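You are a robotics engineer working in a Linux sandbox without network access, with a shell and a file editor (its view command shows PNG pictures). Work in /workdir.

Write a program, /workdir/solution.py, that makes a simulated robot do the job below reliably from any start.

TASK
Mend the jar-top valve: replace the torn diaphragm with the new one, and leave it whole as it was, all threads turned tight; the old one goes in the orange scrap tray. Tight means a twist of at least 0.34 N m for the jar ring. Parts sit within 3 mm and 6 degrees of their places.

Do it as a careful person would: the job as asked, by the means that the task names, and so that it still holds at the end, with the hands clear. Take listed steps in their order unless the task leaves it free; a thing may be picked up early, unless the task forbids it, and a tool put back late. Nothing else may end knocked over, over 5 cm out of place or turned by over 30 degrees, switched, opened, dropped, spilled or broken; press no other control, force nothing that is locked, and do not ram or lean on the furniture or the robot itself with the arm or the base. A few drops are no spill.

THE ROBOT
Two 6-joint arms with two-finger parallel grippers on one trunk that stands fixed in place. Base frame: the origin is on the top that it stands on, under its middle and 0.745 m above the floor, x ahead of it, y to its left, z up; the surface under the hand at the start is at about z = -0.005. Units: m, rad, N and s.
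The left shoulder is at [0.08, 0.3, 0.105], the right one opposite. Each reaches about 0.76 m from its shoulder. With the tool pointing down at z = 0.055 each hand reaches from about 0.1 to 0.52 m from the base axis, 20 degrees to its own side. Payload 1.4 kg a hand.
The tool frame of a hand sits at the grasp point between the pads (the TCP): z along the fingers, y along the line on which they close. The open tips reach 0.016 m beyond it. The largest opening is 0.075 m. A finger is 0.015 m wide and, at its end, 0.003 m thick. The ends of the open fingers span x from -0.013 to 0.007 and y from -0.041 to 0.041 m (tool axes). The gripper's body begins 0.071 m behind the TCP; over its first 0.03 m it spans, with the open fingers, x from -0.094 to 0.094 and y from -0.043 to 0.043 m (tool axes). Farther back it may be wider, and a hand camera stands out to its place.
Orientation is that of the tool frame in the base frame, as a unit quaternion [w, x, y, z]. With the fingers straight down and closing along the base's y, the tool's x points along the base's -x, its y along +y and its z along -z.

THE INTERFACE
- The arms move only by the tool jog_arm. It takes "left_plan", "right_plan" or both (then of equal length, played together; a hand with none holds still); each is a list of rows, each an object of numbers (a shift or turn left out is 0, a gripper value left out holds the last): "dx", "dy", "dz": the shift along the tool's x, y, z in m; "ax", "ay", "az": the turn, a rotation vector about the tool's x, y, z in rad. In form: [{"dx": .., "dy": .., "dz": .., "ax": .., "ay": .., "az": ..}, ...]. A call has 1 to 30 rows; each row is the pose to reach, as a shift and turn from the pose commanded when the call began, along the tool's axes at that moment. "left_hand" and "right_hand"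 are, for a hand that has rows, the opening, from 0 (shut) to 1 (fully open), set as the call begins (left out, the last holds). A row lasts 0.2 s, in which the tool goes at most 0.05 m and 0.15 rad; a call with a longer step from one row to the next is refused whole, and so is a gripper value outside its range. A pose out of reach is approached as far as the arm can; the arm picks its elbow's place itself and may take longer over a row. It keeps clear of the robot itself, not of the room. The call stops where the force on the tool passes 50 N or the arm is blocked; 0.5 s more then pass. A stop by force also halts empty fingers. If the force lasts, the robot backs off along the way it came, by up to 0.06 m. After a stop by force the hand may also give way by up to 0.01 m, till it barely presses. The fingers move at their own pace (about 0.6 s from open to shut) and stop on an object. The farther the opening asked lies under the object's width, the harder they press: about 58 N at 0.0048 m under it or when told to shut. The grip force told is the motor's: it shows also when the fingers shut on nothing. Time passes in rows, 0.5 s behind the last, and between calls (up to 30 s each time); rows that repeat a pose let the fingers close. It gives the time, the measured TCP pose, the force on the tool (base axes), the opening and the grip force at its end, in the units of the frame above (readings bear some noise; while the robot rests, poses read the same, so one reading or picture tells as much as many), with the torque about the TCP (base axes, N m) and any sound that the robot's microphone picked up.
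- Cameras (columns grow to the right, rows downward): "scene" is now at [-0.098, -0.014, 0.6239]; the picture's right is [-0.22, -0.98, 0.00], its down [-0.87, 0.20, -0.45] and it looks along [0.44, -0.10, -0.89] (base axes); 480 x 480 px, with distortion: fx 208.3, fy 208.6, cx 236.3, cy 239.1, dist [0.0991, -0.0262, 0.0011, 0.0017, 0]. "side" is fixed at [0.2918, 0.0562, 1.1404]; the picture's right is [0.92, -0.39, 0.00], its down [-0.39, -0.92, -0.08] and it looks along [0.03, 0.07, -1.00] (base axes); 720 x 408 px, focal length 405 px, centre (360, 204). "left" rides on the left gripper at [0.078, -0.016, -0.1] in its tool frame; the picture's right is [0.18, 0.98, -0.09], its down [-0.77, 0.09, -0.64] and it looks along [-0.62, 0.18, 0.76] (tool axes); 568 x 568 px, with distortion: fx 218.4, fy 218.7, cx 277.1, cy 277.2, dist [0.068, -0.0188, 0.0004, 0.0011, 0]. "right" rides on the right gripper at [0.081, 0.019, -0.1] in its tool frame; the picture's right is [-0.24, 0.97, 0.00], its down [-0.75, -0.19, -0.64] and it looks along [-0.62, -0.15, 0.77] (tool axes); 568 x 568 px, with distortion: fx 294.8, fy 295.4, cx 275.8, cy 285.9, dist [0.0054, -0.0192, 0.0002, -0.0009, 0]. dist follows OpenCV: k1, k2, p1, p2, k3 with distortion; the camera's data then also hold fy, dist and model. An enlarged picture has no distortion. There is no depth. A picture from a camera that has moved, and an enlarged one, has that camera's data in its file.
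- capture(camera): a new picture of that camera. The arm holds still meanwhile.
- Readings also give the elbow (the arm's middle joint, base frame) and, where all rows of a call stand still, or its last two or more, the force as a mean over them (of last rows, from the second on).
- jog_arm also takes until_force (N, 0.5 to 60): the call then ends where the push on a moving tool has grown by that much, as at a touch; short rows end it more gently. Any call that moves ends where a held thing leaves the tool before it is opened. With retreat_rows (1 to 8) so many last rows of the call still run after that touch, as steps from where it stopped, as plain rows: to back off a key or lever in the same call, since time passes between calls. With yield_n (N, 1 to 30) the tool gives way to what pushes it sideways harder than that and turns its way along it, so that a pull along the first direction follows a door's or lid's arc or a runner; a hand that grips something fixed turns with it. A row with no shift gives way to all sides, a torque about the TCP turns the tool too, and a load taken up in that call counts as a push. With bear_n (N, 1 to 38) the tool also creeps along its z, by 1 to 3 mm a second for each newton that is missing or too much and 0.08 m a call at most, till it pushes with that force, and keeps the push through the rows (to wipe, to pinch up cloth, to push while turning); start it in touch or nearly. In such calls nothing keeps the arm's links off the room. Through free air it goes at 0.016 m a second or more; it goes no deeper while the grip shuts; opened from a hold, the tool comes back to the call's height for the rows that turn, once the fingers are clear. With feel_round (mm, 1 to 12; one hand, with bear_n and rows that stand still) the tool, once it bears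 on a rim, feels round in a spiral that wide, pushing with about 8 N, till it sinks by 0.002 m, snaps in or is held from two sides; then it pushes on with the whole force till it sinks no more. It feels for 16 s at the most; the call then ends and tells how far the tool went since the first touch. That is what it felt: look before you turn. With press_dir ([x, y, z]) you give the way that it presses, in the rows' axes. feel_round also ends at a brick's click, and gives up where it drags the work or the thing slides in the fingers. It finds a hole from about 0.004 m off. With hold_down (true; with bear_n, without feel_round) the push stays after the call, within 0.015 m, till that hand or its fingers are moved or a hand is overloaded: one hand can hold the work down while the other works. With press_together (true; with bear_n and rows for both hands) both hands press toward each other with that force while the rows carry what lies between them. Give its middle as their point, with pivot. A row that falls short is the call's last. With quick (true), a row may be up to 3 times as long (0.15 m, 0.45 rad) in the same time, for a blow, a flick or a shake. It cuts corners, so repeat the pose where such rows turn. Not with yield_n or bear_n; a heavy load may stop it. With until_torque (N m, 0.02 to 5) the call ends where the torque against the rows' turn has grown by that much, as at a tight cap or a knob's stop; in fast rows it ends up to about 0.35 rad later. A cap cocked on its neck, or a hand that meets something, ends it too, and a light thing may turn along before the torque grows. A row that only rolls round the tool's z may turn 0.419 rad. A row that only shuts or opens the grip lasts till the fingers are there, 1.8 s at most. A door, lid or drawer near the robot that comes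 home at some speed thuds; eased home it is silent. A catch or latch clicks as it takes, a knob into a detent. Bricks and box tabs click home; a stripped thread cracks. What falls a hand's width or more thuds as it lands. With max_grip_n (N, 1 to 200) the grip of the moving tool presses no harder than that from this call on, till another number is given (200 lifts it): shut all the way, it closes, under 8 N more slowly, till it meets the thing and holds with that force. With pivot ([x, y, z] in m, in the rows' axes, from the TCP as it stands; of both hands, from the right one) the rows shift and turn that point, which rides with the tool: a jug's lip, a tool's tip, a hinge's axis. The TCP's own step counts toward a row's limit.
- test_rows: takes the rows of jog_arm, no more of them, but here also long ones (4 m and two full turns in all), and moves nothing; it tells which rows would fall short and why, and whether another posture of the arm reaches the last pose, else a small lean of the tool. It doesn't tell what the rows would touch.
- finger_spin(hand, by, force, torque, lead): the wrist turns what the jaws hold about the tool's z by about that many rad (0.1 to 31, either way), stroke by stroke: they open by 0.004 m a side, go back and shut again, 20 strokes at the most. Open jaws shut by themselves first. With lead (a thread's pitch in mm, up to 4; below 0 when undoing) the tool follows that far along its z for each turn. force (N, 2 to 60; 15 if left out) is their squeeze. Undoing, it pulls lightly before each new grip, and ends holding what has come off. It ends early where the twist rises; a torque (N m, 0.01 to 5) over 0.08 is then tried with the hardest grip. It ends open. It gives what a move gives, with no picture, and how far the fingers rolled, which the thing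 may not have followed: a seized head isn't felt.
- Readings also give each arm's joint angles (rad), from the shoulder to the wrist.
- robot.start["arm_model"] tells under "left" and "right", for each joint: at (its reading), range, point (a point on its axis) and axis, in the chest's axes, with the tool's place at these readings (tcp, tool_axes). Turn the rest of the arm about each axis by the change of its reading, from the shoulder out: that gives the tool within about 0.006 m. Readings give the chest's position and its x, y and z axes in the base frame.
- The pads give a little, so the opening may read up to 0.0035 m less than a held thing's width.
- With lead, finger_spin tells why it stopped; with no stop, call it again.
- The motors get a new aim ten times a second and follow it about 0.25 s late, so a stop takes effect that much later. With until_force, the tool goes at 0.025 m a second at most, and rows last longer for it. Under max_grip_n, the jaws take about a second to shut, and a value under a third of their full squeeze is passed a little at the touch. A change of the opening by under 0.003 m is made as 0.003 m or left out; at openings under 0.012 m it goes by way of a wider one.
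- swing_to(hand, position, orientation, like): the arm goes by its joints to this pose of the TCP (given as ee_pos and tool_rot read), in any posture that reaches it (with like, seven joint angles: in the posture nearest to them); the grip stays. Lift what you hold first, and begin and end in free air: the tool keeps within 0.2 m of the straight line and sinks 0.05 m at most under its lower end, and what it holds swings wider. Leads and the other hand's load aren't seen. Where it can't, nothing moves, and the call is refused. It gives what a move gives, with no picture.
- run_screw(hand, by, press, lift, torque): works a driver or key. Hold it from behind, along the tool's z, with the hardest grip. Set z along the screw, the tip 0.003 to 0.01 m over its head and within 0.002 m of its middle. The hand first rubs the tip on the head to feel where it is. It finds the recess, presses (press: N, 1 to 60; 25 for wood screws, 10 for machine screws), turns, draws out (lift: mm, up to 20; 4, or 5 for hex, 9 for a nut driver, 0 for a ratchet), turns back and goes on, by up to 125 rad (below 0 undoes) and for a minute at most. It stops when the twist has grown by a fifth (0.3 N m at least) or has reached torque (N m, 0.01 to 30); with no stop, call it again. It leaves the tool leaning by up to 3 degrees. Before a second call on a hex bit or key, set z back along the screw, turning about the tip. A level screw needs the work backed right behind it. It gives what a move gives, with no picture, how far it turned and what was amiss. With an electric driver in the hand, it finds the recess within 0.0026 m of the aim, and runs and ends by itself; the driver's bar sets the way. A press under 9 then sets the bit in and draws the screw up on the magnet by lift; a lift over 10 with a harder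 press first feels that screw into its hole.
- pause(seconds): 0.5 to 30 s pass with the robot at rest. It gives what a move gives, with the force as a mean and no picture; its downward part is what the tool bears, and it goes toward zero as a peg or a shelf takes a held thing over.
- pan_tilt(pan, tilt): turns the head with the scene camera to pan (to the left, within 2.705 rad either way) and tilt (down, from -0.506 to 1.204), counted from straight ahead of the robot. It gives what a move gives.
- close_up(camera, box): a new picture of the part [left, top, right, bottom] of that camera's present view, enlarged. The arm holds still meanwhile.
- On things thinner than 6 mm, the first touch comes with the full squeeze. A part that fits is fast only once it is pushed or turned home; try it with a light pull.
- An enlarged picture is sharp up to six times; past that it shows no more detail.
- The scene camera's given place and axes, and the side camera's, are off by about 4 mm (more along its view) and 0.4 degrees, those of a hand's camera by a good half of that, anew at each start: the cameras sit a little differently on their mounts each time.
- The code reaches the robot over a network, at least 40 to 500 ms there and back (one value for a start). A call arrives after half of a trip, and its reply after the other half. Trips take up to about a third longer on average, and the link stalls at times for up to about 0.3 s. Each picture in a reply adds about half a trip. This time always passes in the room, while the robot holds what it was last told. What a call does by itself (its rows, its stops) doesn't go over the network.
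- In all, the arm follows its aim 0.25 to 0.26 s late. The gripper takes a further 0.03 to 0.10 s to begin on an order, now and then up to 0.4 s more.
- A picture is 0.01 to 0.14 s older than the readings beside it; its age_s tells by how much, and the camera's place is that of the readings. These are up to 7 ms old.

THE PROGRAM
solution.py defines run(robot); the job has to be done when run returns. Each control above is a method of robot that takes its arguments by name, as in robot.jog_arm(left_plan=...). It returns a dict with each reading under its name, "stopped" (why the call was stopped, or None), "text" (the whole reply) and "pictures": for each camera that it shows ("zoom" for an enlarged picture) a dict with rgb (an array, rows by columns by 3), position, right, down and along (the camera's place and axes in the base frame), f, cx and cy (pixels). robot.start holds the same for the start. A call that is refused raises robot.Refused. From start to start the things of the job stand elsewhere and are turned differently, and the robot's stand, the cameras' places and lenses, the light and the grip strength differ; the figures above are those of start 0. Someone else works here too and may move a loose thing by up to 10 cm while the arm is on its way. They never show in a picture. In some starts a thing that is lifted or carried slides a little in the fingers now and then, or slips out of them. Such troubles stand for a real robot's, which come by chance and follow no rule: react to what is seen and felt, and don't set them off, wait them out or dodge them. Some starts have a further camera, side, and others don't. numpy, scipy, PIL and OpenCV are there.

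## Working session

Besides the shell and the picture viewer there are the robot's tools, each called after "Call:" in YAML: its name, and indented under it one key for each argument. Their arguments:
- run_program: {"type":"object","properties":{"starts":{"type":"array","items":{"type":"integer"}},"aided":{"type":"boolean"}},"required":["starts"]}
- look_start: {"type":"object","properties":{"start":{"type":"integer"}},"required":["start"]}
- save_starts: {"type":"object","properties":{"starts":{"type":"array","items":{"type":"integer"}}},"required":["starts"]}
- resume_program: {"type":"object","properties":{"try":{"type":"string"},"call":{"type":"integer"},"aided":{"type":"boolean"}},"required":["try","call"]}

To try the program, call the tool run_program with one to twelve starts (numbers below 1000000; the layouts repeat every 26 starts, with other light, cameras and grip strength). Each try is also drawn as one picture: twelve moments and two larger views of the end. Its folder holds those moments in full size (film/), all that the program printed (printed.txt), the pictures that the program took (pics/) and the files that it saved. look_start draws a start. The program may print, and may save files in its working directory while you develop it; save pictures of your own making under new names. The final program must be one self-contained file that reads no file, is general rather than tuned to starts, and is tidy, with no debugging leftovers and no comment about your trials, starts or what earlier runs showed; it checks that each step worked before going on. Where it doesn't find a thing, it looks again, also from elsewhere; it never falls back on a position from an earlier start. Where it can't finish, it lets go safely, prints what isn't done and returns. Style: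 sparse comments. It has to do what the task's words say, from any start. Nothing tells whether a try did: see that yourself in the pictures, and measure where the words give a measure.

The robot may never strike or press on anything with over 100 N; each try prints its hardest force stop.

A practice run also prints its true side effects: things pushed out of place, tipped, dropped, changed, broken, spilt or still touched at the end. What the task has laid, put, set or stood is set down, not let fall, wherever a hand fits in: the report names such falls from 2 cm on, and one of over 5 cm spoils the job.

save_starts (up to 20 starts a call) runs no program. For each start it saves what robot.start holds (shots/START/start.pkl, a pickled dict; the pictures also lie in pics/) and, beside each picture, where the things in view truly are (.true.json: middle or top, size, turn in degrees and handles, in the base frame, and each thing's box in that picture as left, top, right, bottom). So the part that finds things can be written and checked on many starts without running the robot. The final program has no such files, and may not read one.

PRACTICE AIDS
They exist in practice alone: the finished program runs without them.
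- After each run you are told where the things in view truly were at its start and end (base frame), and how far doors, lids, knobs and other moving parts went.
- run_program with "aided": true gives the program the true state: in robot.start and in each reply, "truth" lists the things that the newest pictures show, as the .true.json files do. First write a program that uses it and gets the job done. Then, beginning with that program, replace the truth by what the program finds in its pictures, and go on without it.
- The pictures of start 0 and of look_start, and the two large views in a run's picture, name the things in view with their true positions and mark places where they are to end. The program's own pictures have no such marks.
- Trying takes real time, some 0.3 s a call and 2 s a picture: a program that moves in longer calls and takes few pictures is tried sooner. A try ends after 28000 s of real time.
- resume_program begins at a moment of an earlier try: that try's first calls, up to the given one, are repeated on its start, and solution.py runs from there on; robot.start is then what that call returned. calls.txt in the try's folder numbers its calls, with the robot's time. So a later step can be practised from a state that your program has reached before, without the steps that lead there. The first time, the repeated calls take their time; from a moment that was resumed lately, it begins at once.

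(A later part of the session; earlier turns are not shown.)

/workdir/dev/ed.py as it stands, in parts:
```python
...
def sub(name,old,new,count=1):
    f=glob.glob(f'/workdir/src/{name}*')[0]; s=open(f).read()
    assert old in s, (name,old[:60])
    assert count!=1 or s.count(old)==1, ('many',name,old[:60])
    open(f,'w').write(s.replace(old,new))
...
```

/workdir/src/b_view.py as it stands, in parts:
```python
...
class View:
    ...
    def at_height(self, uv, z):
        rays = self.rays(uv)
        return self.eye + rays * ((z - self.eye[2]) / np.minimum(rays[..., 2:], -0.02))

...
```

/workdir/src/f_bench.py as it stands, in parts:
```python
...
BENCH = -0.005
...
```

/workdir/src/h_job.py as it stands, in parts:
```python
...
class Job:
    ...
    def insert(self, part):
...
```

```bash
cd /workdir && cat src/f_bench.py src/g_plan.py
```

```text
# ---------------------------------------------------------------- what is on the bench

# All poses are counted as if the bench lay at this height; the arms are calibrated to that.
BENCH = -0.005
CELL = 0.004
GRID = np.stack(np.meshgrid(np.arange(-0.25, 1.0, CELL), np.arange(-0.8, 0.8, CELL), BENCH, indexing="ij"), -1)[:, :, 0]
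TRAY_WALL, TRAY_FLOOR = 0.029, 0.004


def slab(outline, height):
    """The hull over an outline, from the bench up."""
    return np.vstack([outline * [1, 1, 0] + UP * (BENCH + z) for z in (-0.01, height)])


def mast(foot, pole):
    return [slab(circle(foot, 0), 0.048), np.vstack([circle(pole, 0), circle(pole, 0.4) - [0.06, 0, 0]])]


def best_places(layers, yaws, count):
    """The poses on the bench that collect most from layers of (map, box in the pose's frame, weight)."""
    offsets = np.dstack(np.meshgrid(*[np.arange(-75, 76) * CELL] * 2, indexing="ij"))
    scores = []
    for yaw in yaws:
        x, y = np.moveaxis(offsets @ rz(yaw)[:2, :2], -1, 0)
        score = 0
        for layer, (x0, x1, y0, y1), weight in layers:
            box = np.float32((abs(x) >= x0) & (abs(x) < x1) & (y >= y0) & (y < y1))
            score = score + weight * cv2.filter2D(np.float32(layer), -1, box / box.sum())
        scores.append(score)
    best, places = np.max(scores, 0), []
    for _ in range(count):
        cell = np.unravel_index(best.argmax(), best.shape)
        places.append(pose(rz(yaws[np.argmax([score[cell] for score in scores])]), GRID[cell]))
        best[norm(GRID - GRID[cell]) < 0.06] = -np.inf
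    return places


def patches(mask, least):
    """The pixels (u, v) of each connected patch of at least that area, largest first."""
    labels, _ = ndimage.label(mask)
    areas = np.bincount(labels.ravel())
    return [np.argwhere(labels == i)[:, ::-1] for i in np.argsort(-areas) if i and areas[i] >= least]


class Obstacles:
    """Convex hulls, for telling how far balls keep from them."""

    def __init__(self, hulls):
        faces = [np.unique(ConvexHull(X).equations.round(4), axis=0) for X in hulls]
        self.faces, self.firsts = np.vstack(faces), np.cumsum([0] + [len(f) for f in faces[:-1]])

    def room(self, balls):
        heights = balls[:, :3] @ self.faces[:, :3].T + self.faces[:, 3]
        return (np.maximum.reduceat(heights, self.firsts, 1).min(1) - balls[:, 3]).min()


class Bench:
    """Where everything is, as last seen. A part is seated in the valve, loose, or else not known."""

    def __init__(self, link, arms):
        self.link, self.arms = link, arms
        self.valve = self.tray = self.leaflet = self.bare = self.level = None
        self.seated, self.loose = [TORN, SPRING, BONNET, RING], {}
        self.stands = mast(0.054, 0.031)
        for arm in arms:
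            self.stands += [slab(rectangle(-0.045, 0.045, -0.106, 0.106, 0) + arm.base, 0.026),
                            slab(circle(0.05, 0) + arm.base, 0.16)]

    def in_valve(self, part, height=None):
        lift = (part.seat if height is None else height) * self.valve.scale
        return Thing(part.shape, self.valve.T @ pose(p=lift * UP), self.valve.scale)

    def thing(self, part):
        return self.in_valve(part) if part in self.seated else self.loose.get(part)

    def forget(self, part):
        self.seated = [other for other in self.seated if other is not part]
        self.loose.pop(part, None)

    def things(self, but=()):
        """The valve and the parts, leaving out these parts; FIXTURE leaves out the valve with all in it."""
        parts = list(self.loose) if FIXTURE in but else self.seated + list(self.loose)
        return [self.valve] * (FIXTURE not in but) + [self.thing(part) for part in parts if part not in but]

    def obstacles(self, but=(), moving=None):
        hulls = self.stands + [self.leaflet]
        for thing in self.things(but):
            hulls += thing.hulls() if thing is self.valve else [np.vstack(thing.hulls())]
        if self.tray is not None:
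            inner = self.tray + 0.008 * unit(self.tray.mean(0) - self.tray)
            hulls += [slab(np.vstack([self.tray[[i - 1, i]], inner[[i - 1, i]]]), TRAY_WALL) for i in range(4)]
        hulls += [np.vstack(arm.hulls()) for arm in self.arms if moving not in (arm, None)]
        return Obstacles(hulls)

    def scene(self, point=None, radius=None):
        view = self.link.capture("scene") if point is None else self.link.close_up("scene", point, radius)
        view.hidden = view.fill(self.stands + [hull for arm in self.arms for hull in arm.hulls()])
        return view

    def survey(self):
        """Find the bare bench, the leaflet and the valve in a picture of the whole scene."""
        view = self.scene()
        uv = view.project(GRID)
        warmth = sample(view.warmth(), uv)
        self.level = np.percentile(warmth[norm(GRID - [0.2, 0, 0]) < 0.2], 35)
        covered = np.where(view.inside(uv), np.clip((warmth - self.level - 0.08) / 0.12, 0, 1), 1)
        self.bare = ~ndimage.binary_opening(covered > 0.7, disc(1))
        grey = np.log(sample(view.rgb.mean(2), uv) + 20)
        printed = np.minimum(abs(grey - cv2.GaussianBlur(grey, (0, 0), 3)) / 0.1, 1) * (sample(view.hidden, uv) < 0.5)
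        self.find_leaflet(covered, printed)
        plate = [(covered, (0, 0.09, -0.04, 0.04), 1), (covered, (0, 0.09, -0.07, -0.05), -0.35),
                 (covered, (0.11, 0.13, -0.04, 0.04), -0.35), (covered, (0.04, 0.1, 0.055, 0.075), -0.3),
                 (printed, (0, 0.09, -0.04, 0.04), 0.5)]
        for T in best_places(plate, np.radians(np.arange(-180, 0, 7.5)), 4):
            if self.find_valve(T):
                return True
        return False

    def find_leaflet(self, covered, printed):
        """The leaflet stands on its front edge and leans back by 30 degrees."""
        sheet = [(covered, (0, 0.18, 0, 0.03), 1), (covered, (0, 0.18, -0.025, 0), -1),
                 (covered, (0.24, 0.28, -0.01, 0.03), -0.3), (printed * covered, (0, 0.18, 0.05, 0.28), 1.5)]
        T = best_places(sheet, np.radians(np.arange(-150, -29, 3)), 1)[0]
        along = np.arange(-0.3, 0.3, CELL)
        cells = (apply(T, along[:, None] * [1, 0, 0] + [0, 0.016, 0]) - GRID[0, 0])[:, 1::-1] / CELL
        free = along[sample(covered, cells) < 0.5]
        left, right = free[free < -0.15].max(initial=-0.3) - 0.005, free[free > 0.15].min(initial=0.3) + 0.005
        self.leaflet = apply(T, [[x, y, z] for x in (left, right) for y, z in ((-0.012, 0), (0.155, 0.3), (0.22, 0))])

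    def find_valve(self, T):
        view = self.scene(T[:3, 3] + 0.04 * UP, 0.15)
        fits = []
        for turn, scale in product((0, np.pi), (0.96 * MM, 1.04 * MM)):
            self.valve = Thing(FIXTURE, T @ pose(rz(turn)), scale)
            fits.append(locate(view, self.valve, 0.012, 0.015, 0.005, self.things()[1:], spin=0.07))
        valve, found = max(fits, key=lambda fit: fit[1])
        ratio = (BENCH - view.eye[2]) / (valve.T[2, 3] - view.eye[2])
        yaw = np.arctan2(valve.T[1, 0], valve.T[0, 0])
        self.valve = Thing(FIXTURE, pose(rz(yaw), view.eye + ratio * (valve.T[:3, 3] - view.eye)), ratio * valve.scale)
        self.first_sight = view
        return found > 0.35

    def find_tray(self, view, level):
        """Take the tray's rim from the orange patch in view."""
        orange = (view.warmth() - level > 0.85) & ~view.hidden & ~view.fill([self.leaflet])
        if orange.sum() < 50:
            return False
        yellow = np.log((view.rgb[..., 1] + 12) / (view.rgb[..., 2] + 12))
        orange &= yellow > np.median(yellow[orange]) - 0.25
        for uv in patches(ndimage.binary_opening(orange, disc(1)), 50)[:3]:
            box = cv2.minAreaRect(np.float32(view.at_height(uv, BENCH + 0.8 * TRAY_WALL)[:, :2]))
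            if 0.06 < min(box[1]) and max(box[1]) < 0.17:
                self.tray = np.c_[cv2.boxPoints(box), np.full(4, BENCH)]
                return True
        return False

    def floor(self, point):
        """The height of the flat thing under point."""
        if (abs(self.valve.local(point)[:2]) < FIXTURE.corners[2, :2]).all():
            return BENCH + FIXTURE.thickness * self.valve.scale
        return BENCH + TRAY_FLOOR * (self.depth_in_tray(point) > 0)

    def depth_in_tray(self, point):
        return cv2.pointPolygonTest(np.float32(self.tray[:, :2] / MM), tuple(point[:2] / MM), True) * MM

    def strays(self, view, level, part):
        """Pixels where view shows something unexplained of about the part's size, the largest first."""
        warmth = view.warmth(1.0) - level
        metre = view.f[0] / view.depth(view.at_height([view.width / 2, view.height / 2], BENCH))
        tray = view.fill([slab(self.tray, TRAY_WALL)], 0.003 * metre)
        if part is NEW:
            odd = (warmth > 0.6) & (view.rgb[..., 0] + 12 > 1.4 * (view.rgb[..., 1] + 12)) & ~tray
        else:
            known = view.fill([hull for thing in self.things([part]) for hull in thing.hulls()], 0.003 * metre)
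            odd = (warmth > 0.13) & ~known & ~tray & ~view.hidden
        odd = ndimage.binary_closing(odd & ~view.fill([self.leaflet]), disc(0.003 * metre + 1))
        size = np.hypot(part.shape.radius, part.shape.top / 2) * self.valve.scale
        for uv in patches(odd, 0.25 * (size * metre) ** 2):
            centre, radius = cv2.minEnclosingCircle(np.float32(uv))
            point = view.at_height(centre, BENCH)
            if 0.4 < radius * view.depth(point) / view.f[0] / size < 1.8 and norm(point) < 0.9:
                yield np.array(centre)

    def identify(self, view, part, point):
        """The part in the way of lying that fits view best near point, and how well."""
        fits, others, uv = [], self.things([part]), view.project(point)
        for tilt in np.radians(part.rests):
            for yaw in np.radians(np.arange(0, 360, 30)) if 0 < tilt < 3 else [0]:
                thing = self.lying(part, rz(yaw) @ rexp([0, tilt, 0]), point)
                thing = self.lying(part, thing.T[:3, :3], view.at_height(uv, thing.middle[2]))
                fits.append(locate(view, thing, 0.006, 0.003, 0.15 if 0 < tilt < 3 else 0.06, others))
            if fits[0][1] > 2.3 * part.enough:
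                break
        return max(fits, key=lambda fit: fit[1])

    def lying(self, part, R, point):
        """The part, turned by R, resting with its middle over point."""
        thing = Thing(part.shape, pose(R), self.valve.scale)
        height = self.floor(point) - np.vstack(thing.hulls())[:, 2].min()
        return thing.at(pose(R, np.r_[(point - thing.middle)[:2], height]))

    def spots(self, part, arms, ends, count):
        """Bare places for the part, in the open and in easy reach of arms, the nearest to ends first."""
        free = self.bare & (norm(GRID - self.tray.mean(0)) > 0.075)
        for other, thing in self.loose.items():
            if other is not part:
                free &= norm((GRID - thing.middle)[..., :2]) > thing.size + 0.012
        X = GRID[ndimage.distance_transform_edt(free) * CELL > part.shape.radius * MM + 0.024]
        faces = ConvexHull(self.leaflet).equations
        reach = norm(X[:, None] - [arm.base for arm in arms])
        cramped = np.c_[0.17 - norm(X), 0.1 - (X @ faces[:, :3].T + faces[:, 3]).max(1), 0.19 - reach, reach - 0.43]
        X = X[np.argsort(norm(X[:, None] - ends).mean(1) + 3 * np.maximum(cramped, 0).sum(1))]
        spots = []
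        while len(X) and len(spots) < count:
            spots.append(X[0])
            X = X[norm(X - X[0]) > 0.04]
        return spots


# ---------------------------------------------------------------- choosing poses and ways

HEADINGS = np.radians(np.arange(0, 360, 15))
# The robot keeps clear of its mast by the poses that it reads, not by the true ones.
KEEP_OUT = Obstacles(mast(0.055, 0.034))


def pointing(point, R):
    """The tool's pose with these axes that has the middle of the pads at point."""
    return pose(R, point - R @ PAD)


class Planner:
    """Judges poses of one arm, opened to width, among obstacles. load is a thing in the tool's frame."""

    def __init__(self, bench, arm, width, but=(), load=None):
        self.arm, self.width, self.obstacles = arm, width, bench.obstacles(but, arm)
        self.load = np.zeros((0, 3)) if load is None else np.vstack(load.hulls())[::2]

    def room(self, T):
        """How far hand and load keep from the obstacles, and from the bench."""
        balls = np.vstack([self.arm.balls(T, self.width), np.c_[apply(T, self.load), np.zeros(len(self.load))]])
        room = self.obstacles.room(balls)
        if norm(T[:2, 3]) < 0.25:
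            read = self.arm.as_read(T)
            room = min(room, KEEP_OUT.room(self.arm.balls(read, self.width)))
        return room, (balls[:, 2] - balls[:, 3]).min() - BENCH

    def cost(self, T):
        """Low for an easy posture with room round it, infinite where the hand cannot come down to T."""
        above = moved(T, 0.012 * UP)
        if not (self.arm.reaches(T, 0.03) and self.arm.reaches(above, 0.03)):
            return np.inf
        room, height = self.room(T)
        room = min(room, self.room(moved(T, 0.04 * UP))[0])
        if room < 0 or height < 0:
            return np.inf
        q = self.arm.joints(above)[1]
        return 0.3 * q[5] ** 2 + 60 * max(0.03 - room, 0) + 6 * max(0.2 - self.arm.chain.room(q), 0)

    def ranked(self, poses, extra=lambda T: 0):
        costs = [(self.cost(T) + extra(T), T) for T in poses]
        return sorted((pair for pair in costs if np.isfinite(pair[0])), key=lambda pair: pair[0])

    def polar(self, T):
        azimuth = self.arm.azimuth(T[:3, 3])
        return np.r_[norm((T[:3, 3] - self.arm.base)[:2]), azimuth, rlog(rz(-azimuth) @ T[:3, :3] @ DOWN)]

    def unpolar(self, c, z):
        return pose(rz(c[1]) @ rexp(c[2:]) @ DOWN, self.arm.base + rz(c[1]) @ [c[0], 0, z])

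    def lowest(self, c, floor, margin):
        """The lowest height at which the hand can pass with these polar coordinates."""
        z = floor - self.room(self.unpolar(c, 0))[1]
        while z < 0.24:
            T = self.arm.eased(self.unpolar(c, z))
            room = self.room(T)[0]
            if room > margin:
                return z if self.arm.reaches(T, 0) else np.inf
            z += max(margin - room, 0.008)
        return np.inf

    def route(self, goal, floor):
        """Poses from the arm's aim to goal that keep floor above the bench and rise over what is in the way."""
        start = self.arm.aim
        a, b = self.polar(start), self.polar(goal)
        detours = [np.r_[radius, p[1], q[2:]] for radius in (a[0], b[0], 0.165) for p in (a, b) for q in (a, b)]
        for margin, via in product((0.008, 0.0, -0.008), [(a + b) / 2] + detours):
            legs = [np.linspace(p, q, int(norm((q - p) * [60, 22, 8, 8, 8])) + 2) for p, q in ((a, via), (via, b))]
            way = np.vstack([legs[0][:-1], legs[1]])
            heights = []
            for c in way:
                heights.append(self.lowest(c, floor, margin))
                if heights[-1] == np.inf:
                    break
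            else:
                heights[0], heights[-1] = max(heights[0], start[2, 3]), max(heights[-1], goal[2, 3])
                apart = abs(np.subtract.outer(*[np.arange(len(way))] * 2))
                heights = (heights - 0.015 * np.maximum(apart - 2, 0)).max(1)
                corners = [start] + [self.unpolar(c, z) for c, z in zip(way, heights)] + [goal]
                poses = []
                for i, (A, B) in enumerate(zip(corners, corners[1:])):
                    poses += between(A, B, 0.02, 0.13) + [B] * 2 * (i in (0, len(way) - 1))
                return [self.arm.eased(T) for T in poses]
        raise Trouble(f"there is no free way for the {self.arm.side} arm")
```

```bash
cd /workdir && cat src/h_job.py; cat dev/wrap.py dev/build.sh dev/ed.py
```

```text
# ---------------------------------------------------------------- the job

ASIDE, TRAY, VALVE = "out of the valve", "into the scrap tray", "into the valve"
STEPS = [(RING, ASIDE), (BONNET, ASIDE), (SPRING, ASIDE), (TORN, TRAY),
         (NEW, VALVE), (SPRING, VALVE), (BONNET, VALVE), (RING, VALVE)]
PITCH = 3.0


class Job:
    def __init__(self, robot):
        self.link = Link(robot)
        self.arms = [Arm(self.link, side) for side in ("left", "right")]
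        self.bench = Bench(self.link, self.arms)
        self.arm = None
        self.load = self.width = None
        self.strayed = set()

    # ------------------------------------------------------------ getting ready

    def prepare(self):
        for arm in self.arms:
            high = arm.eased(moved(arm.aim, 0.025 * UP))
            arm.go(between(arm.aim, high, 0.02, 0.1) + [high] + between(high, self.parking(arm), 0.03, 0.1), width=OPEN)
        self.link.call("pan_tilt", pan=0.0, tilt=1.0)
        if not self.bench.survey():
            raise Trouble("the valve is not to be seen")
        self.arms.sort(key=lambda arm: norm(arm.base - self.bench.valve.middle))
        self.find_tray()
        self.find(NEW)

    def parking(self, arm, azimuth=0.4):
        R = rz(azimuth * np.sign(arm.base[1]))
        return arm.eased(pose(R @ DOWN, arm.base + R @ [0.19, 0, 0.15]))

    def park(self, arm, azimuth=0.4):
        goal = self.parking(arm, azimuth)
        if norm(gap(arm.aim, goal)[0]) > 0.03:
            arm.go(Planner(self.bench, arm, arm.width).route(goal, 0.08))

    def use(self, arm):
        if self.arm not in (arm, None):
            self.park(self.arm)
        self.arm = arm
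        if not arm.calibrated:
            self.calibrate()

    def travel(self, goal, width=None, but=()):
        planner = Planner(self.bench, self.arm, max(width or 0, self.arm.width), but, self.load)
        self.arm.go(planner.route(goal, 0.06 if self.load is None else 0.026), width=width)

    def calibrate(self):
        """Find the arm's errors from pictures of the valve; the first arm also finds the valve's size."""
        arm, bench = self.arm, self.bench
        if not arm.find_mount():
            raise Trouble(f"the {arm.side} camera does not show its fingers")
        planner, valve, sights = Planner(bench, arm, OPEN), bench.valve, []
        free_size = 0.0 if any(other.calibrated for other in self.arms) else 0.012
        spread = np.array([0.015, 0.012, 0.012, 0.045, 0.04, 0.04, 0.02, 0.02, 0.02, free_size])

        def misfit(x):
            misses = [gap(valve.T, arm.true(reading, (x * spread)[:9]) @ arm.mount
                          @ pose(seen[:3, :3], seen[:3, 3] * (1 + x[9] * free_size))) for reading, seen in sights]
            return np.r_[(np.array(misses) / [[0.0006], [0.003]]).ravel(), x]

        x = np.zeros(10)
        for roll, least in ((0, 0.0), (0.9, 0.0), (-0.9, 0.0), (0, 0.4), (0.3, 0.7)):
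            poses = [pose(R, valve.middle - R[:, 2] * distance) for slant in np.arange(least, 1.1, 0.1)
                     for R in [rz(arm.azimuth(valve.middle)) @ rexp([0, -slant, 0]) @ rz(roll) @ DOWN]
                     for distance in (0.125, 0.15 + 0.1 * slant)]
            goal = next((T for T in poses if arm.reaches(T) and planner.room(T)[0] > 0.02), None)
            if goal is None:
                continue
            self.travel(goal, OPEN)
            view = arm.look()
            doubt = (0.003, 0.003, 0.01) if sights else (0.012, 0.008, 0.05)
            seen, found = locate(view, valve, *doubt, bench.things()[1:], spin=doubt[2])
            if found > 0.35:
                sights.append((arm.reading, inv(view.T) @ seen.T))
                x = least_squares(misfit, x).x
                arm.correct((x * spread)[:9])
        if len(sights) < 2:
            raise Trouble(f"the {arm.side} camera does not find the valve")
        bench.valve = Thing(FIXTURE, valve.T, valve.scale * (1 + x[9] * free_size))
        for thing in bench.loose.values():
            thing.scale = bench.valve.scale
        arm.calibrated = True

    # ------------------------------------------------------------ looking

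    def scenes(self):
        """Pictures of the whole bench, with the arms out of the way in one place after another."""
        for azimuth in (0.4, 1.0, -0.5):
            for arm in self.arms:
                self.park(arm, azimuth)
            yield self.bench.scene()

    def find_tray(self):
        if not any(self.bench.find_tray(view, self.bench.level) for view in self.scenes()):
            raise Trouble("the scrap tray is not to be seen")

    def find(self, part):
        bench = self.bench
        for whole in self.scenes():
            for point in bench.strays(whole, bench.level, part):
                thing, found = bench.identify(bench.scene(point, 0.06), part, point)
                if found > part.enough:
                    bench.loose[part] = thing
                    return
        raise Trouble(f"the {part.name} is not to be seen")

    @property
    def held(self):
        return self.load.at(self.arm.tool @ self.load.T)

    def see_valve(self):
        others = self.bench.things()[1:] + ([] if self.load is None else [self.held])
        valve, found = locate(self.arm.look(), self.bench.valve, 0.0015, 0.0015, 0.005, others, spin=0.005)
        if found < 0.3:
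            raise Trouble("the valve's plate is not where it should be")
        self.bench.valve = valve

    def see_load(self, part, doubt=0.002):
        self.check_grip(part)
        held = self.held
        view = self.arm.look(held.middle, held.size + 0.008)
        held, found = locate(view, held, doubt, doubt, 40 * doubt, self.bench.things())
        if found < part.enough:
            raise Trouble(f"the {part.name} is not seen in the fingers")
        self.load = held.at(inv(self.arm.tool) @ held.T)

    def see_loose(self, part, doubt):
        """Look for a loose part where it should be, and forget its place if it is not there."""
        thing = self.bench.loose.pop(part)
        view = self.arm.look(thing.middle, thing.size + 3 * doubt + 0.004)
        thing, found = locate(view, thing, doubt, min(doubt, 0.002), 0.06, self.bench.things())
        if found < part.enough:
            raise Trouble(f"the {part.name} is not where it was")
        self.bench.loose[part] = thing

    def see_seated(self, part, height=None):
        """Where a part in the valve really is, in the valve's millimetres, and its tilt."""
        thing = self.bench.in_valve(part, height)
        view = self.arm.look(thing.middle, thing.size + 0.008)
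        thing, found = locate(view, thing, 0.001, 0.003, 0.04, self.bench.things([part]))
        if found < part.enough:
            raise Trouble(f"the {part.name} is not seen in the valve")
        return self.bench.valve.local(thing.point(0)), lean(inv(self.bench.valve.T) @ thing.T)

    # ------------------------------------------------------------ planning

    def opening(self, width):
        return min(width * self.bench.valve.scale + (0.02 if width > 20 else 0.013), OPEN)

    def grasps(self, part, pitch):
        """Tool poses that close across the part's axis, leaning by pitch about the line on which they close."""
        thing = self.bench.thing(part)
        axis, point = thing.T[:3, 2], thing.point(part.grip(thing)[0])
        for angle in HEADINGS + np.arctan2(axis[1], axis[0]):
            across = rz(angle)[:, 1]
            if abs(across @ axis) < 0.15:
                R = rexp(swing(across, unit(across - axis * (across @ axis)))) @ rz(angle) @ DOWN @ rexp([0, pitch, 0])
                T = pointing(point, R)
                yield moved(T, UP * max(self.bench.floor(point) + 0.002 - apply(T, FINGER[2:4])[:, 2].min(), 0))

    def settings(self, planner, part, load, R, place, tilt):
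        """Ranked tool poses that put the load, whose axes are R now, into the valve or down at place, tilted so."""
        R = tilted(R, tilt)
        goal = self.bench.in_valve(part) if place is VALVE else self.bench.lying(part, R, place)
        poses = [about(goal.middle, angle * UP) @ goal.T @ inv(load.T) for angle in HEADINGS]
        if place is VALVE and part in (BONNET, SPRING):
            return planner.ranked(poses, lambda T: 5 * norm(gap(T, poses[0])[1]) * (part not in self.strayed))
        # A lying part is set upright most easily when its top points at the arm.
        away = unit(goal.middle - planner.arm.base) * (tilt > 1.2)
        return planner.ranked(poses, lambda T: norm(away) + (T @ load.T)[:3, 2] @ away)

    def ends(self, part, goal, arm):
        """Where and how tilted the arm might put the part next: (what is then left to do, place, tilt)."""
        bench = self.bench
        thing, tray = bench.thing(part), bench.tray.mean(0)
        if goal is not ASIDE:
            yield (0, VALVE, 0) if goal is VALVE else (0, tray, lean(thing.T) * (lean(thing.T) > 1.2))
        last = tray if goal is TRAY else bench.valve.middle
        arms = [arm, min(self.arms, key=lambda other: norm(other.base - last))]
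        spots = bench.spots(part, arms, [thing.middle, last], 8)
        for tilt in np.radians(part.frees):
            if tilt < lean(thing.T) + 0.15:
                for rank, spot in enumerate(spots):
                    yield 3 * (goal is not ASIDE) + 3 * tilt + 0.15 * rank, spot, tilt

    def plan(self, part, goal, arms):
        """The cheapest next move for the part: arm, grasp, place and tilt."""
        bench, best = self.bench, (np.inf,)
        thing = bench.thing(part)
        width = self.opening(part.grip(thing)[1])
        for arm in arms:
            outside, inside = (Planner(bench, arm, width, but) for but in ([part], [part, FIXTURE]))
            ends = list(self.ends(part, goal, arm))
            for pitch in (0, -0.2, 0.2, -0.4, 0.4, -0.6, 0.6, -0.75, 0.75):
                for cost, grasp in (inside if self.in_mouth(part) else outside).ranked(self.grasps(part, pitch))[:2]:
                    cost += 2 * abs(pitch) + 0.8 * (arm is not self.arms[0])
                    load = thing.at(inv(grasp) @ thing.T)
                    for rest, place, tilt in ends:
                        if cost + rest < best[0] and (place is not VALVE or lean(load.T) > np.pi - 0.3):
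                            planner = inside if place is VALVE else outside
                            for more, _ in self.settings(planner, part, load, thing.T[:3, :3], place, tilt)[:1]:
                                if cost + rest + more < best[0]:
                                    best = cost + rest + more, arm, grasp, place, tilt
        if len(best) == 1:
            raise Trouble(f"no arm can move the {part.name} from where it lies")
        return best[1:]

    # ------------------------------------------------------------ handling

    def bring(self, part, goal):
        """Move the part until it is seen where it belongs, starting afresh after each trouble."""
        troubles = []
        for _ in range(16):
            if self.bench.thing(part) is None:
                self.find(part)
            if self.arrived(part, goal):
                return
            try:
                self.use(self.plan(part, goal, self.arms)[0])
                place, tilt = self.pick(part, goal)
                if place is VALVE:
                    self.insert(part)
                else:
                    self.set_down(part, place, tilt)
            except Trouble as trouble:
                troubles.append(trouble)
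                self.recover(part)
                if len(troubles) > 6:
                    raise
        raise Trouble(f"the {part.name} does not get {goal}")

    def recover(self, part):
        """Put down what is still held, and get the hand clear."""
        arm = self.arm
        if self.load is not None and self.holds(part):
            try:
                self.rise(self.clearance(part, self.held))
                spot = self.bench.spots(part, [arm], [self.held.middle], 1)[0]
                self.set_down(part, spot, lean(self.held.T) * (lean(self.held.T) > 0.6))
                return
            except Trouble:
                self.bench.loose.pop(part, None)
        if self.load is not None:
            self.strayed.add(part)
        self.load = None
        arm.open(arm.width + 0.012)
        arm.follow([arm.eased(T) for T in between(arm.aim, moved(arm.aim, 0.04 * UP), 0.008, 0.1)])

    def in_mouth(self, part):
        return norm((self.bench.thing(part).middle - self.bench.valve.middle)[:2]) < 0.028

    def arrived(self, part, goal):
        if goal is VALVE:
            return part in self.bench.seated
        if goal is TRAY:
            return self.bench.depth_in_tray(self.bench.thing(part).middle) > 0.02
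        return not self.in_mouth(part)

    def approach(self, part, goal):
        """Come over the part and look at it, until it is seen where the grasp was planned for."""
        arm, bench = self.arm, self.bench
        for _ in range(3):
            thing = bench.thing(part)
            _, grasp, place, tilt = self.plan(part, goal, [arm])
            above = np.vstack(thing.hulls())[:, 2].max() - apply(grasp, PAD)[2] + 0.022
            self.travel(arm.eased(moved(grasp, above * UP)), self.opening(part.grip(thing)[1]))
            if part in bench.seated:
                self.see_valve()
            else:
                self.see_loose(part, 0.008)
            now = bench.thing(part)
            if norm(now.middle - thing.middle) < 0.008 and norm(swing(thing.T[:3, 2], now.T[:3, 2])) < 0.07:
                break
        return thing, grasp, above, place, tilt

    def pick(self, part, goal):
        arm, bench = self.arm, self.bench
        thing, grasp, above, place, tilt = self.approach(part, goal)
        height, self.width = part.grip(thing)

        def over(rise):
            return arm.eased(moved(grasp, bench.thing(part).point(height) - thing.point(height) + rise * UP))

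        arm.settle(over(above - 0.01), 0.001)
        arm.settle(over(0), 0.001)
        if part in bench.seated:
            self.see_valve()
        else:
            self.see_loose(part, 0.002)
        arm.settle(over(0), 0.0007)
        if part is RING and part in bench.seated:
            self.unscrew()
        else:
            arm.grip(part.force)
            self.load = thing.at(inv(arm.tool) @ bench.thing(part).T)
            self.load.T[1, 3] -= self.load.point(height)[1]
        bench.forget(part)
        self.check_grip(part)
        self.rise(self.clearance(part, self.held))
        self.see_load(part)
        return place, tilt

    def clearance(self, part, thing):
        """How far the part has to rise before it may go sideways."""
        x, y, z = self.bench.valve.local(thing.point(0))
        return max(part.clear + 8 - z, 5) * self.bench.valve.scale if np.hypot(x, y) < 30 else 0.016

    def holds(self, part):
        return -0.0045 < self.arm.width - self.width * self.bench.valve.scale < 0.003

    def check_grip(self, part):
        if not self.holds(part):
            raise Trouble(f"the fingers do not hold the {part.name}")

    def rise(self, height):
        pivot = PAD if self.load is None else self.load.middle
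        poses = between(self.arm.aim, moved(self.arm.aim, height * UP), 0.006, 0.1)
        self.arm.go([self.arm.eased(T, pivot) for T in poses])

    def release(self):
        self.arm.open(self.opening(self.width))
        self.load = None

    def setting(self, part, place, tilt):
        planner = Planner(self.bench, self.arm, self.opening(self.width), [part] + [FIXTURE] * (place is VALVE))
        for more in (0, 0.1, 0.2):
            for _, T in self.settings(planner, part, self.load, self.held.T[:3, :3], place, tilt + more):
                return T
        raise Trouble(f"the hand cannot put the {part.name} down as it holds it")

    def set_down(self, part, place, tilt):
        arm, bench = self.arm, self.bench
        goal = self.setting(part, place, tilt)
        self.travel(moved(goal, 0.014 * UP))
        self.see_load(part)
        lying = bench.lying(part, tilted(self.held.T[:3, :3], lean(goal @ self.load.T) * (tilt > 0)), place)
        goal = lying.T @ inv(self.load.T)
        arm.settle(moved(goal, 0.007 * UP), 0.001)
        arm.move(moved(goal, -0.004 * UP), 0.003)
        arm.move(goal)
        bench.loose[part] = bench.lying(part, tilted(lying.T[:3, :3], tilt * (tilt > 1.2)), self.held.middle)
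        self.release()
        self.rise(0.03)
        self.see_loose(part, 0.003)

    def holding_at(self, part, height, R):
        """The tool's pose that holds the load on the valve's axis at this height, with axes as near R as may be."""
        seat = self.bench.in_valve(part, height).T
        R = R @ self.load.T[:3, :3]
        T = pose(rexp(swing(R[:, 2], seat[:3, 2])) @ R, seat[:3, 3]) @ inv(self.load.T)
        return self.arm.eased(T, self.load.middle)

    def align(self, part, height, R, within):
        for _ in range(4):
            self.arm.settle(self.holding_at(part, height, R), within * 0.7, 0.005)
            self.see_valve()
            self.see_load(part, 0.001)
            shift, turn = gap(self.arm.tool, self.holding_at(part, height, R))
            if norm(shift[:2]) < within and norm(turn) < 0.025:
                return

    def insert(self, part):
        arm, bench = self.arm, self.bench
        R = self.setting(part, VALVE, 0)[:3, :3]
        self.travel(self.holding_at(part, part.clear + 12, R))
        rest = part.seat + (6 if part is RING else 0)
        for _ in range(3):
            self.align(part, part.clear + 8, R, 0.0015)
            self.align(part, part.gate + 3, R, 0.0005)
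            arm.move(self.holding_at(part, rest - 4, R), 0.002)
            self.see_valve()
            self.see_load(part, 0.001)
            if bench.valve.local(self.held.point(0))[2] < rest + 2:
                break
        else:
            raise Trouble(f"the {part.name} does not go home")
        if part is RING:
            self.screw_on()
        else:
            arm.move(self.holding_at(part, rest, R))
            self.release()
        bench.seated.append(part)
        self.rise(0.03)
        self.see_valve()
        self.see_seated(part)

    # ------------------------------------------------------------ the thread

    def stroke_ends(self):
        """How far the hand on the ring may turn from where it is: clockwise (below zero) and the other way."""
        planner = Planner(self.bench, self.arm, OPEN, [FIXTURE])
        ends = []
        for way in (-1, 1):
            angle = 0.0
            while abs(angle) < 1.6 and np.isfinite(planner.cost(self.screwed(self.arm.aim, angle + way * 0.1))):
                angle += way * 0.1
            ends.append(angle)
        middle = np.clip(0, ends[0] + 0.9, ends[1] - 0.9)
        return max(ends[0], middle - 0.9), min(ends[1], middle + 0.9)

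    def screwed(self, T, angle, rise=0.0):
        return moved(about(self.bench.valve.middle, angle * self.bench.valve.T[:3, 2]) @ T, rise * UP)

    def unscrew(self):
        """Turn the ring off stroke by stroke, pulling lightly, till it comes up with the hand."""
        arm, bench = self.arm, self.bench
        first, last = self.stroke_ends()
        lead = PITCH * bench.valve.scale / (2 * np.pi)
        ring = bench.in_valve(RING)
        start, load = arm.aim, ring.at(inv(arm.aim) @ ring.T)
        rise = np.clip(self.see_seated(RING, RING.seat + 1)[0][2] - RING.seat, 0, 6) * MM
        for _ in range(int(16 / (last - first)) + 2):
            now = rlog(arm.aim[:3, :3] @ start[:3, :3].T)[2]
            arm.go([self.screwed(start, a, rise) for a in np.linspace(now, first, 14)])
            arm.settle(self.screwed(start, first, rise), 0.001)
            arm.grip(RING.force)
            self.check_grip(RING)
            low = arm.tool[2, 3]
            arm.go([self.screwed(start, a, rise + 0.005 + (a - first) * lead) for a in np.linspace(first, last, 18)])
            rise += (last - first) * lead
            arm.move(self.screwed(start, last, rise + 0.012))
            if arm.tool[2, 3] - low > 0.006:
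                self.load = load
                return
            arm.move(self.screwed(start, last, rise + 0.002))
            arm.open(OPEN)
        raise Trouble("the jar ring does not come off")

    def screw_on(self):
        arm, bench = self.arm, self.bench
        first, last = self.stroke_ends()
        lead = PITCH * bench.valve.scale / (2 * np.pi)
        start = self.holding_at(RING, RING.seat, arm.aim[:3, :3])
        rise, angle = 0.0055, 0.0
        for _ in range(int(16 / (last - first)) + 3):
            angles = np.arange(angle, first, -0.06)
            stopped = arm.follow([self.screwed(start, a, rise - 0.004 + (a - angle) * lead) for a in angles], until_torque=0.2)
            now = rlog(arm.tool[:3, :3] @ start[:3, :3].T)[2]
            rise = max(rise + (now - angle) * lead, 0)
            self.release()
            arm.go([self.screwed(start, a, rise) for a in np.linspace(now, last, 14)])
            arm.settle(self.screwed(start, last, rise), 0.001)
            self.see_valve()
            self.see_seated(RING, RING.seat + rise / MM)
            log([t for t in self.link.now['truth'] if 'ring' in t['name']][-1], self.link.now['text'][-200:].split('\n')[-1])
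            angle = last
            if stopped:
                break
            arm.grip(RING.force)
        arm.grip(200)
        for i in range(14):
            arm.follow([self.screwed(start, last - 0.02 * i, 0)] * 3)
            arm.look()
            log(arm.read('grasp_force'), [t['yaw'] for t in self.link.now['truth'] if 'jar ring' in t['name']], self.link.now.get('left_mean moment'), self.link.now.get('left_mean force'))
        self.release()


def run(robot):
    job = Job(robot)
    steps = list(STEPS)
    try:
        job.prepare()
        while steps:
            job.bring(*steps[0])
            steps.pop(0)
    except Trouble as trouble:
        print(f"Stopped: {trouble}. Not done:", "; ".join(f"{part.name} {goal}" for part, goal in steps))


# ======== development logging ========
import builtins, pickle, traceback, time, copy
_out = open('out.txt', 'w'); _calls = []; _fits = []; _state = {}
np.set_printoptions(precision=1, suppress=True, linewidth=200)
def log(*a): builtins.print(f'[{len(_calls)}]', *a, file=_out, flush=True)
def print(*a): log('PRINT', *a); builtins.print(*a)
_call = Link.call
def _logged_call(self, name, **kw):
    r = _call(self, name, **kw)
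    _calls.append((name, {k: v for k, v in kw.items() if 'plan' not in k}, {k: v for k, v in r.items() if k not in ('pictures',)}))
    if r.get('stopped') or r.get('heard') or 'out of reach' in r['text']: log('!!', name, r.get('stopped'), r.get('heard'), 'REACH' if 'out of reach' in r['text'] else '')
    for p in r['pictures'].values(): p['call'] = len(_calls); p['truth'] = r.get('truth')
    return r
Link.call = _logged_call
_vinit = View.__init__
def _view_init(self, p): _vinit(self, p); self.call = p.get('call', 0); self.truth = p.get('truth')
View.__init__ = _view_init
_NAMES = {id(FIXTURE): 'fix', id(TORN.shape): 'dia', id(RING.shape): 'ring', id(BONNET.shape): 'bonnet', id(SPRING.shape): 'spring'}
def _pk(t): return (_NAMES[id(t.shape)], t.T.copy(), t.scale)
_locate = locate
def locate(view, thing, a, b, c, others=(), **kw):
    t0 = time.time(); r = _locate(view, thing, a, b, c, others, **kw); who = traceback.extract_stack()[-2].name
    _fits.append((who, view.call, view.T.copy(), np.packbits(view.hidden), _pk(thing), (a, b, c), [_pk(t) for t in others], kw, _pk(r[0]), r[1]))
    if who not in ('identify', 'find_valve'):
        job = _state['job']; v = job.bench.valve; n = _NAMES[id(thing.shape)]; extra = ''
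        if n != 'fix':
            extra = f' rel {(r[0].middle - v.T[:3, 3]) / MM} low {v.local(r[0].point(0))} lean {np.degrees(lean(r[0].T)):.1f}'
            ts = [t for t in view.truth or [] if n in t['name'].replace('spring', 'spring' if n == 'spring' else '')]
            if ts and 'origin' in _state:
                es = [(r[0].middle - v.T[:3, 3] - (np.array(t['centre']) - _state['origin'])) / MM for t in ts]; i = np.argmin(norm(np.array(es)))
                extra += f' ERR {es[i]} tilt {ts[i].get("tilt")}'
        log(f'  fit#{len(_fits) - 1} {who} {n} q={r[1]:.2f} d {(r[0].middle - thing.middle) / MM} dt {np.degrees(norm(swing(thing.T[:3, 2], r[0].T[:3, 2]))):.1f}{extra}')
    return r
def _trace(cls, name, after=None):
    f = getattr(cls, name)
    def g(self, *a, **k):
        if cls is Job: _state['job'] = self
        if not after: log('>', name, *[getattr(x, 'name', getattr(x, 'side', x if isinstance(x, str) else np.array(x) / MM if np.shape(x) == (3,) else '')) for x in a])
        t0 = time.process_time()
        try: r = f(self, *a, **k)
        except Trouble as e:
            if not getattr(e, 'told', 0): log('TROUBLE in', name, e); e.told = 1
            raise
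        if after: log('<', name, after(self, r, *a), f'({time.process_time() - t0:.1f}s)' if time.process_time() - t0 > 1 else '')
        return r
    setattr(cls, name, g)
for _n in 'prepare bring pick set_down insert unscrew screw_on find find_tray use recover'.split():
    if hasattr(Job, _n): _trace(Job, _n)
def _armstate(s, r=None, *a):
    d, w = gap(s.aim, s.tool)
    return f'{s.side[0]} at {s.tool[:3, 3] / MM} h {np.degrees(heading(s.tool)):.0f} lean {180 - np.degrees(lean(s.tool)):.0f} err {d / MM} {np.degrees(w)} F {np.array(s.read("force"))} Mz {s.read("moment")[2]} w {s.width / MM:.1f}'
_trace(Arm, 'follow', _armstate)
_trace(Job, 'calibrate', lambda s, r: f'{np.degrees(s.arm.errors[:6])} {s.arm.errors[6:] / MM} scale {s.bench.valve.scale / MM:.4f} true {_state.get("scale")}')
_trace(Job, 'plan', lambda s, r, *a: f'{r[0].side} h {np.degrees(heading(r[1])):.0f} lean {180 - np.degrees(lean(r[1])):.0f} {r[2] if isinstance(r[2], str) else r[2] / MM} {r[3:]}')
_trace(Bench, 'identify', lambda s, r, v, part, p: f'{part.name} {r[0].middle / MM} lean {np.degrees(lean(r[0].T)):.0f} q={r[1]:.2f}')
_run = run
def run(robot):
    t = {t['name']: t for t in robot.start.get('truth') or []}
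    if 'leaflet' in t and 'valve bonnet' in t:
        z = t['leaflet']['foot_top_z'][0]; _state['origin'] = np.r_[t['valve bonnet']['centre'][:2], z]; _state['scale'] = round((t['valve bonnet']['foot_top_z'][1] - z) / .1107, 4)
    try: _run(robot)
    except Exception: log('CRASH', traceback.format_exc()); raise
    finally: log('END time', _calls[-1][2].get('time_s'), 'cpu', round(time.process_time())); pickle.dump((_calls, _fits), open('log.pkl', 'wb'))
#!/bin/bash
cd /workdir; if [ "$1" = final ]; then cat src/*.py > solution.py; else cat src/*.py dev/wrap.py "$@" > solution.py; fi
python3 -m py_compile solution.py && python3 -m pyflakes solution.py 2>/dev/null | head; wc -l solution.py
import glob
def sub(name,old,new,count=1):
    f=glob.glob(f'/workdir/src/{name}*')[0]; s=open(f).read()
    assert old in s, (name,old[:60])
    assert count!=1 or s.count(old)==1, ('many',name,old[:60])
    open(f,'w').write(s.replace(old,new))
def block(name,start,end,new):
    f=glob.glob(f'/workdir/src/{name}*')[0]; s=open(f).read()
    a=s.index(start); b=s.index(end,a+1) if end else len(s)
    open(f,'w').write(s[:a]+new+s[b:])
```

```bash
cd /workdir && cat dev/lib.py dev/off.py dev/mont.py; python3 - <<'E'
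import sys; sys.path.insert(0,'dev')
from ed import *
sub('f','''        """Pixels where view shows something''','''        """Points where view shows something''')
sub('f','''            point = view.at_height(centre, BENCH)
''','''            point = view.at_height(centre, BENCH + 0.012)
''')
sub('f','yield np.array(centre)','yield point')
E
dev/build.sh
```

```text
import glob,json,pickle,re,os,sys,time
exec(''.join(open(f).read() for f in sorted(glob.glob('/workdir/src/*.py'))))
from mont import mont
np.set_printoptions(precision=2,suppress=True,linewidth=170)
def loadpic(f):
    d=json.load(open(f[:-4]+'.json')); d['rgb']=cv2.imread(f)[:,:,::-1].copy(); return d
def loadrun(d):
    """list of (call name, kw, readings, View or None)"""
    L,st=pickle.load(open(d+'/log.pkl','rb'))
    fs=[f for f in sorted(glob.glob(d+'/pics/*.png'),key=lambda f:int(os.path.basename(f).split('_')[0])) if not os.path.basename(f).startswith('000')]
    n=sum(1 for l in L if l[0] in('capture','close_up')); fs=fs[len(fs)-n:]
    out=[]
    for l in L:
        v=None
        if l[0] in('capture','close_up'):
            f=fs.pop(0); v=View(loadpic(f)); v.file=f
        out.append((l[0],l[1],l[2],v))
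    return out,st
def toolpose(r,side):
    w,x,y,z=r[side+'_tool_rot']; return pose(Rotation.from_quat([x,y,z,w]).as_matrix(),r[side+'_ee_pos'])
def truth(r): return {t['name']:t for t in r['truth']}
def draw(v,pts,scale=1,col=(0,255,255),im=None):
    if im is None: im=cv2.resize(v.rgb[:,:,::-1].astype(np.uint8),None,fx=scale,fy=scale,interpolation=cv2.INTER_CUBIC)
    for u in (v.project(pts)+0.5)*scale-0.5: cv2.circle(im,(int(u[0]*16),int(u[1]*16)),14,col,-1,cv2.LINE_AA,4)
    return im

if os.path.exists('/tmp/a.png'): os.remove('/tmp/a.png')
from lib import *
class R: pass
def offline(d):
    L,st=loadrun(d); r=R(); r.start=dict(st,pictures={c:loadpic(d+f'/pics/000_{c}.png') for c in ('scene','left','right')})
    j=Job(r); link=j.link; b=j.bench
    cap=[l for l in L if l[0]=='capture'][0]; link.now.update(cap[2]); zs=[l[3] for l in L if l[0]=='close_up']
    link.capture=lambda c:cap[3]; link.close_up=lambda *a:zs[1]
    b.survey(); b.find_tray(b.scene(),b.level)
    return j,truth(st)
import sys,cv2,numpy as np,os
def mont(fs,out='/tmp/a.png',cols=3,size=480):
    ims=[]
    if os.path.exists(out): os.remove(out)
    for f in fs:
        im=cv2.imread(f) if isinstance(f,str) else f
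        s=size/max(im.shape[:2]); im=cv2.resize(im,None,fx=s,fy=s,interpolation=cv2.INTER_AREA if s<1 else cv2.INTER_CUBIC)
        c=np.zeros((size,size,3),np.uint8); c[:im.shape[0],:im.shape[1]]=im[:size,:size]
        if isinstance(f,str): cv2.putText(c,os.path.basename(f)[:-4],(3,16),0,0.5,(0,255,255),1)
        ims.append(c)
    while len(ims)%cols: ims.append(np.zeros_like(ims[0]))
    cv2.imwrite(out,np.vstack([np.hstack(ims[i:i+cols]) for i in range(0,len(ims),cols)]))
if __name__=='__main__':
    mont(sys.argv[3:],cols=int(sys.argv[1]),size=int(sys.argv[2]))
1589 solution.py
```

View /workdir/start0/pics/000_scene.png

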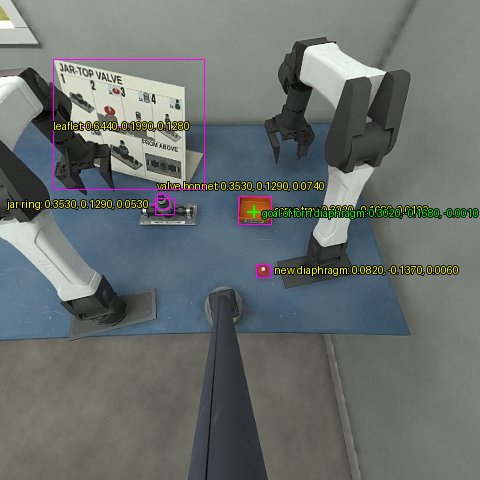

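Call:
run_program:
  starts: [1,4]
  aided: true

```text
start 1: the program ran to its end; ended at 608 s after 376 calls; force stops 0; side effects: the hand isn't clear of vr ring; picture: runs/016_start1/film.png
truly, at the start (base frame, m): new diaphragm middle [0.0, 0.089, 0.002], turned 96.0 degrees; valve bonnet middle [0.28, 0.121, 0.07], turned -98.0 degrees; jar ring middle [0.28, 0.121, 0.049], turned 61.0 degrees; orange scrap tray top [0.241, -0.178, -0.006], turned -81.0 degrees; scrap tray middle [0.241, -0.178, 0.005], turned -81.0 degrees; leaflet middle [0.485, 0.024, 0.13], turned -96.0 degrees
truly, at the end (base frame, m): new diaphragm middle [0.28, 0.121, 0.047], turned -106.0 degrees; valve bonnet middle [0.281, 0.122, 0.07], turned -97.0 degrees; jar ring middle [0.28, 0.121, 0.054], turned -42.0 degrees; torn diaphragm middle [0.243, -0.173, 0.006], turned -128.0 degrees; orange scrap tray top [0.241, -0.178, -0.006], turned -81.0 degrees; leaflet middle [0.485, 0.024, 0.13], turned -96.0 degrees; scrap tray middle [0.241, -0.178, 0.005], turned -81.0 degrees

start 4: the program ran to its end; ended at 790 s after 489 calls; force stops 0; side effects: the hand isn't clear of vr ring; picture: runs/016_start4/film.png
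truly, at the start (base frame, m): new diaphragm middle [0.328, -0.27, 0.006], turned 157.0 degrees; valve bonnet middle [0.316, 0.158, 0.081], turned -91.0 degrees; jar ring middle [0.316, 0.158, 0.058], turned -91.0 degrees; orange scrap tray top [0.209, -0.01, -0.002], turned 159.0 degrees; leaflet middle [0.577, 0.285, 0.133], turned -111.0 degrees; scrap tray middle [0.209, -0.01, 0.009], turned 159.0 degrees
truly, at the end (base frame, m): new diaphragm middle [0.316, 0.158, 0.056], turned -19.0 degrees; valve bonnet middle [0.316, 0.159, 0.081], turned -91.0 degrees; jar ring middle [0.316, 0.158, 0.063], turned -106.0 degrees; torn diaphragm middle [0.21, -0.011, 0.01], turned -150.0 degrees; orange scrap tray top [0.21, -0.01, -0.002], turned 159.0 degrees; scrap tray middle [0.21, -0.01, 0.009], turned 159.0 degrees; leaflet middle [0.577, 0.285, 0.133], turned -111.0 degrees
```

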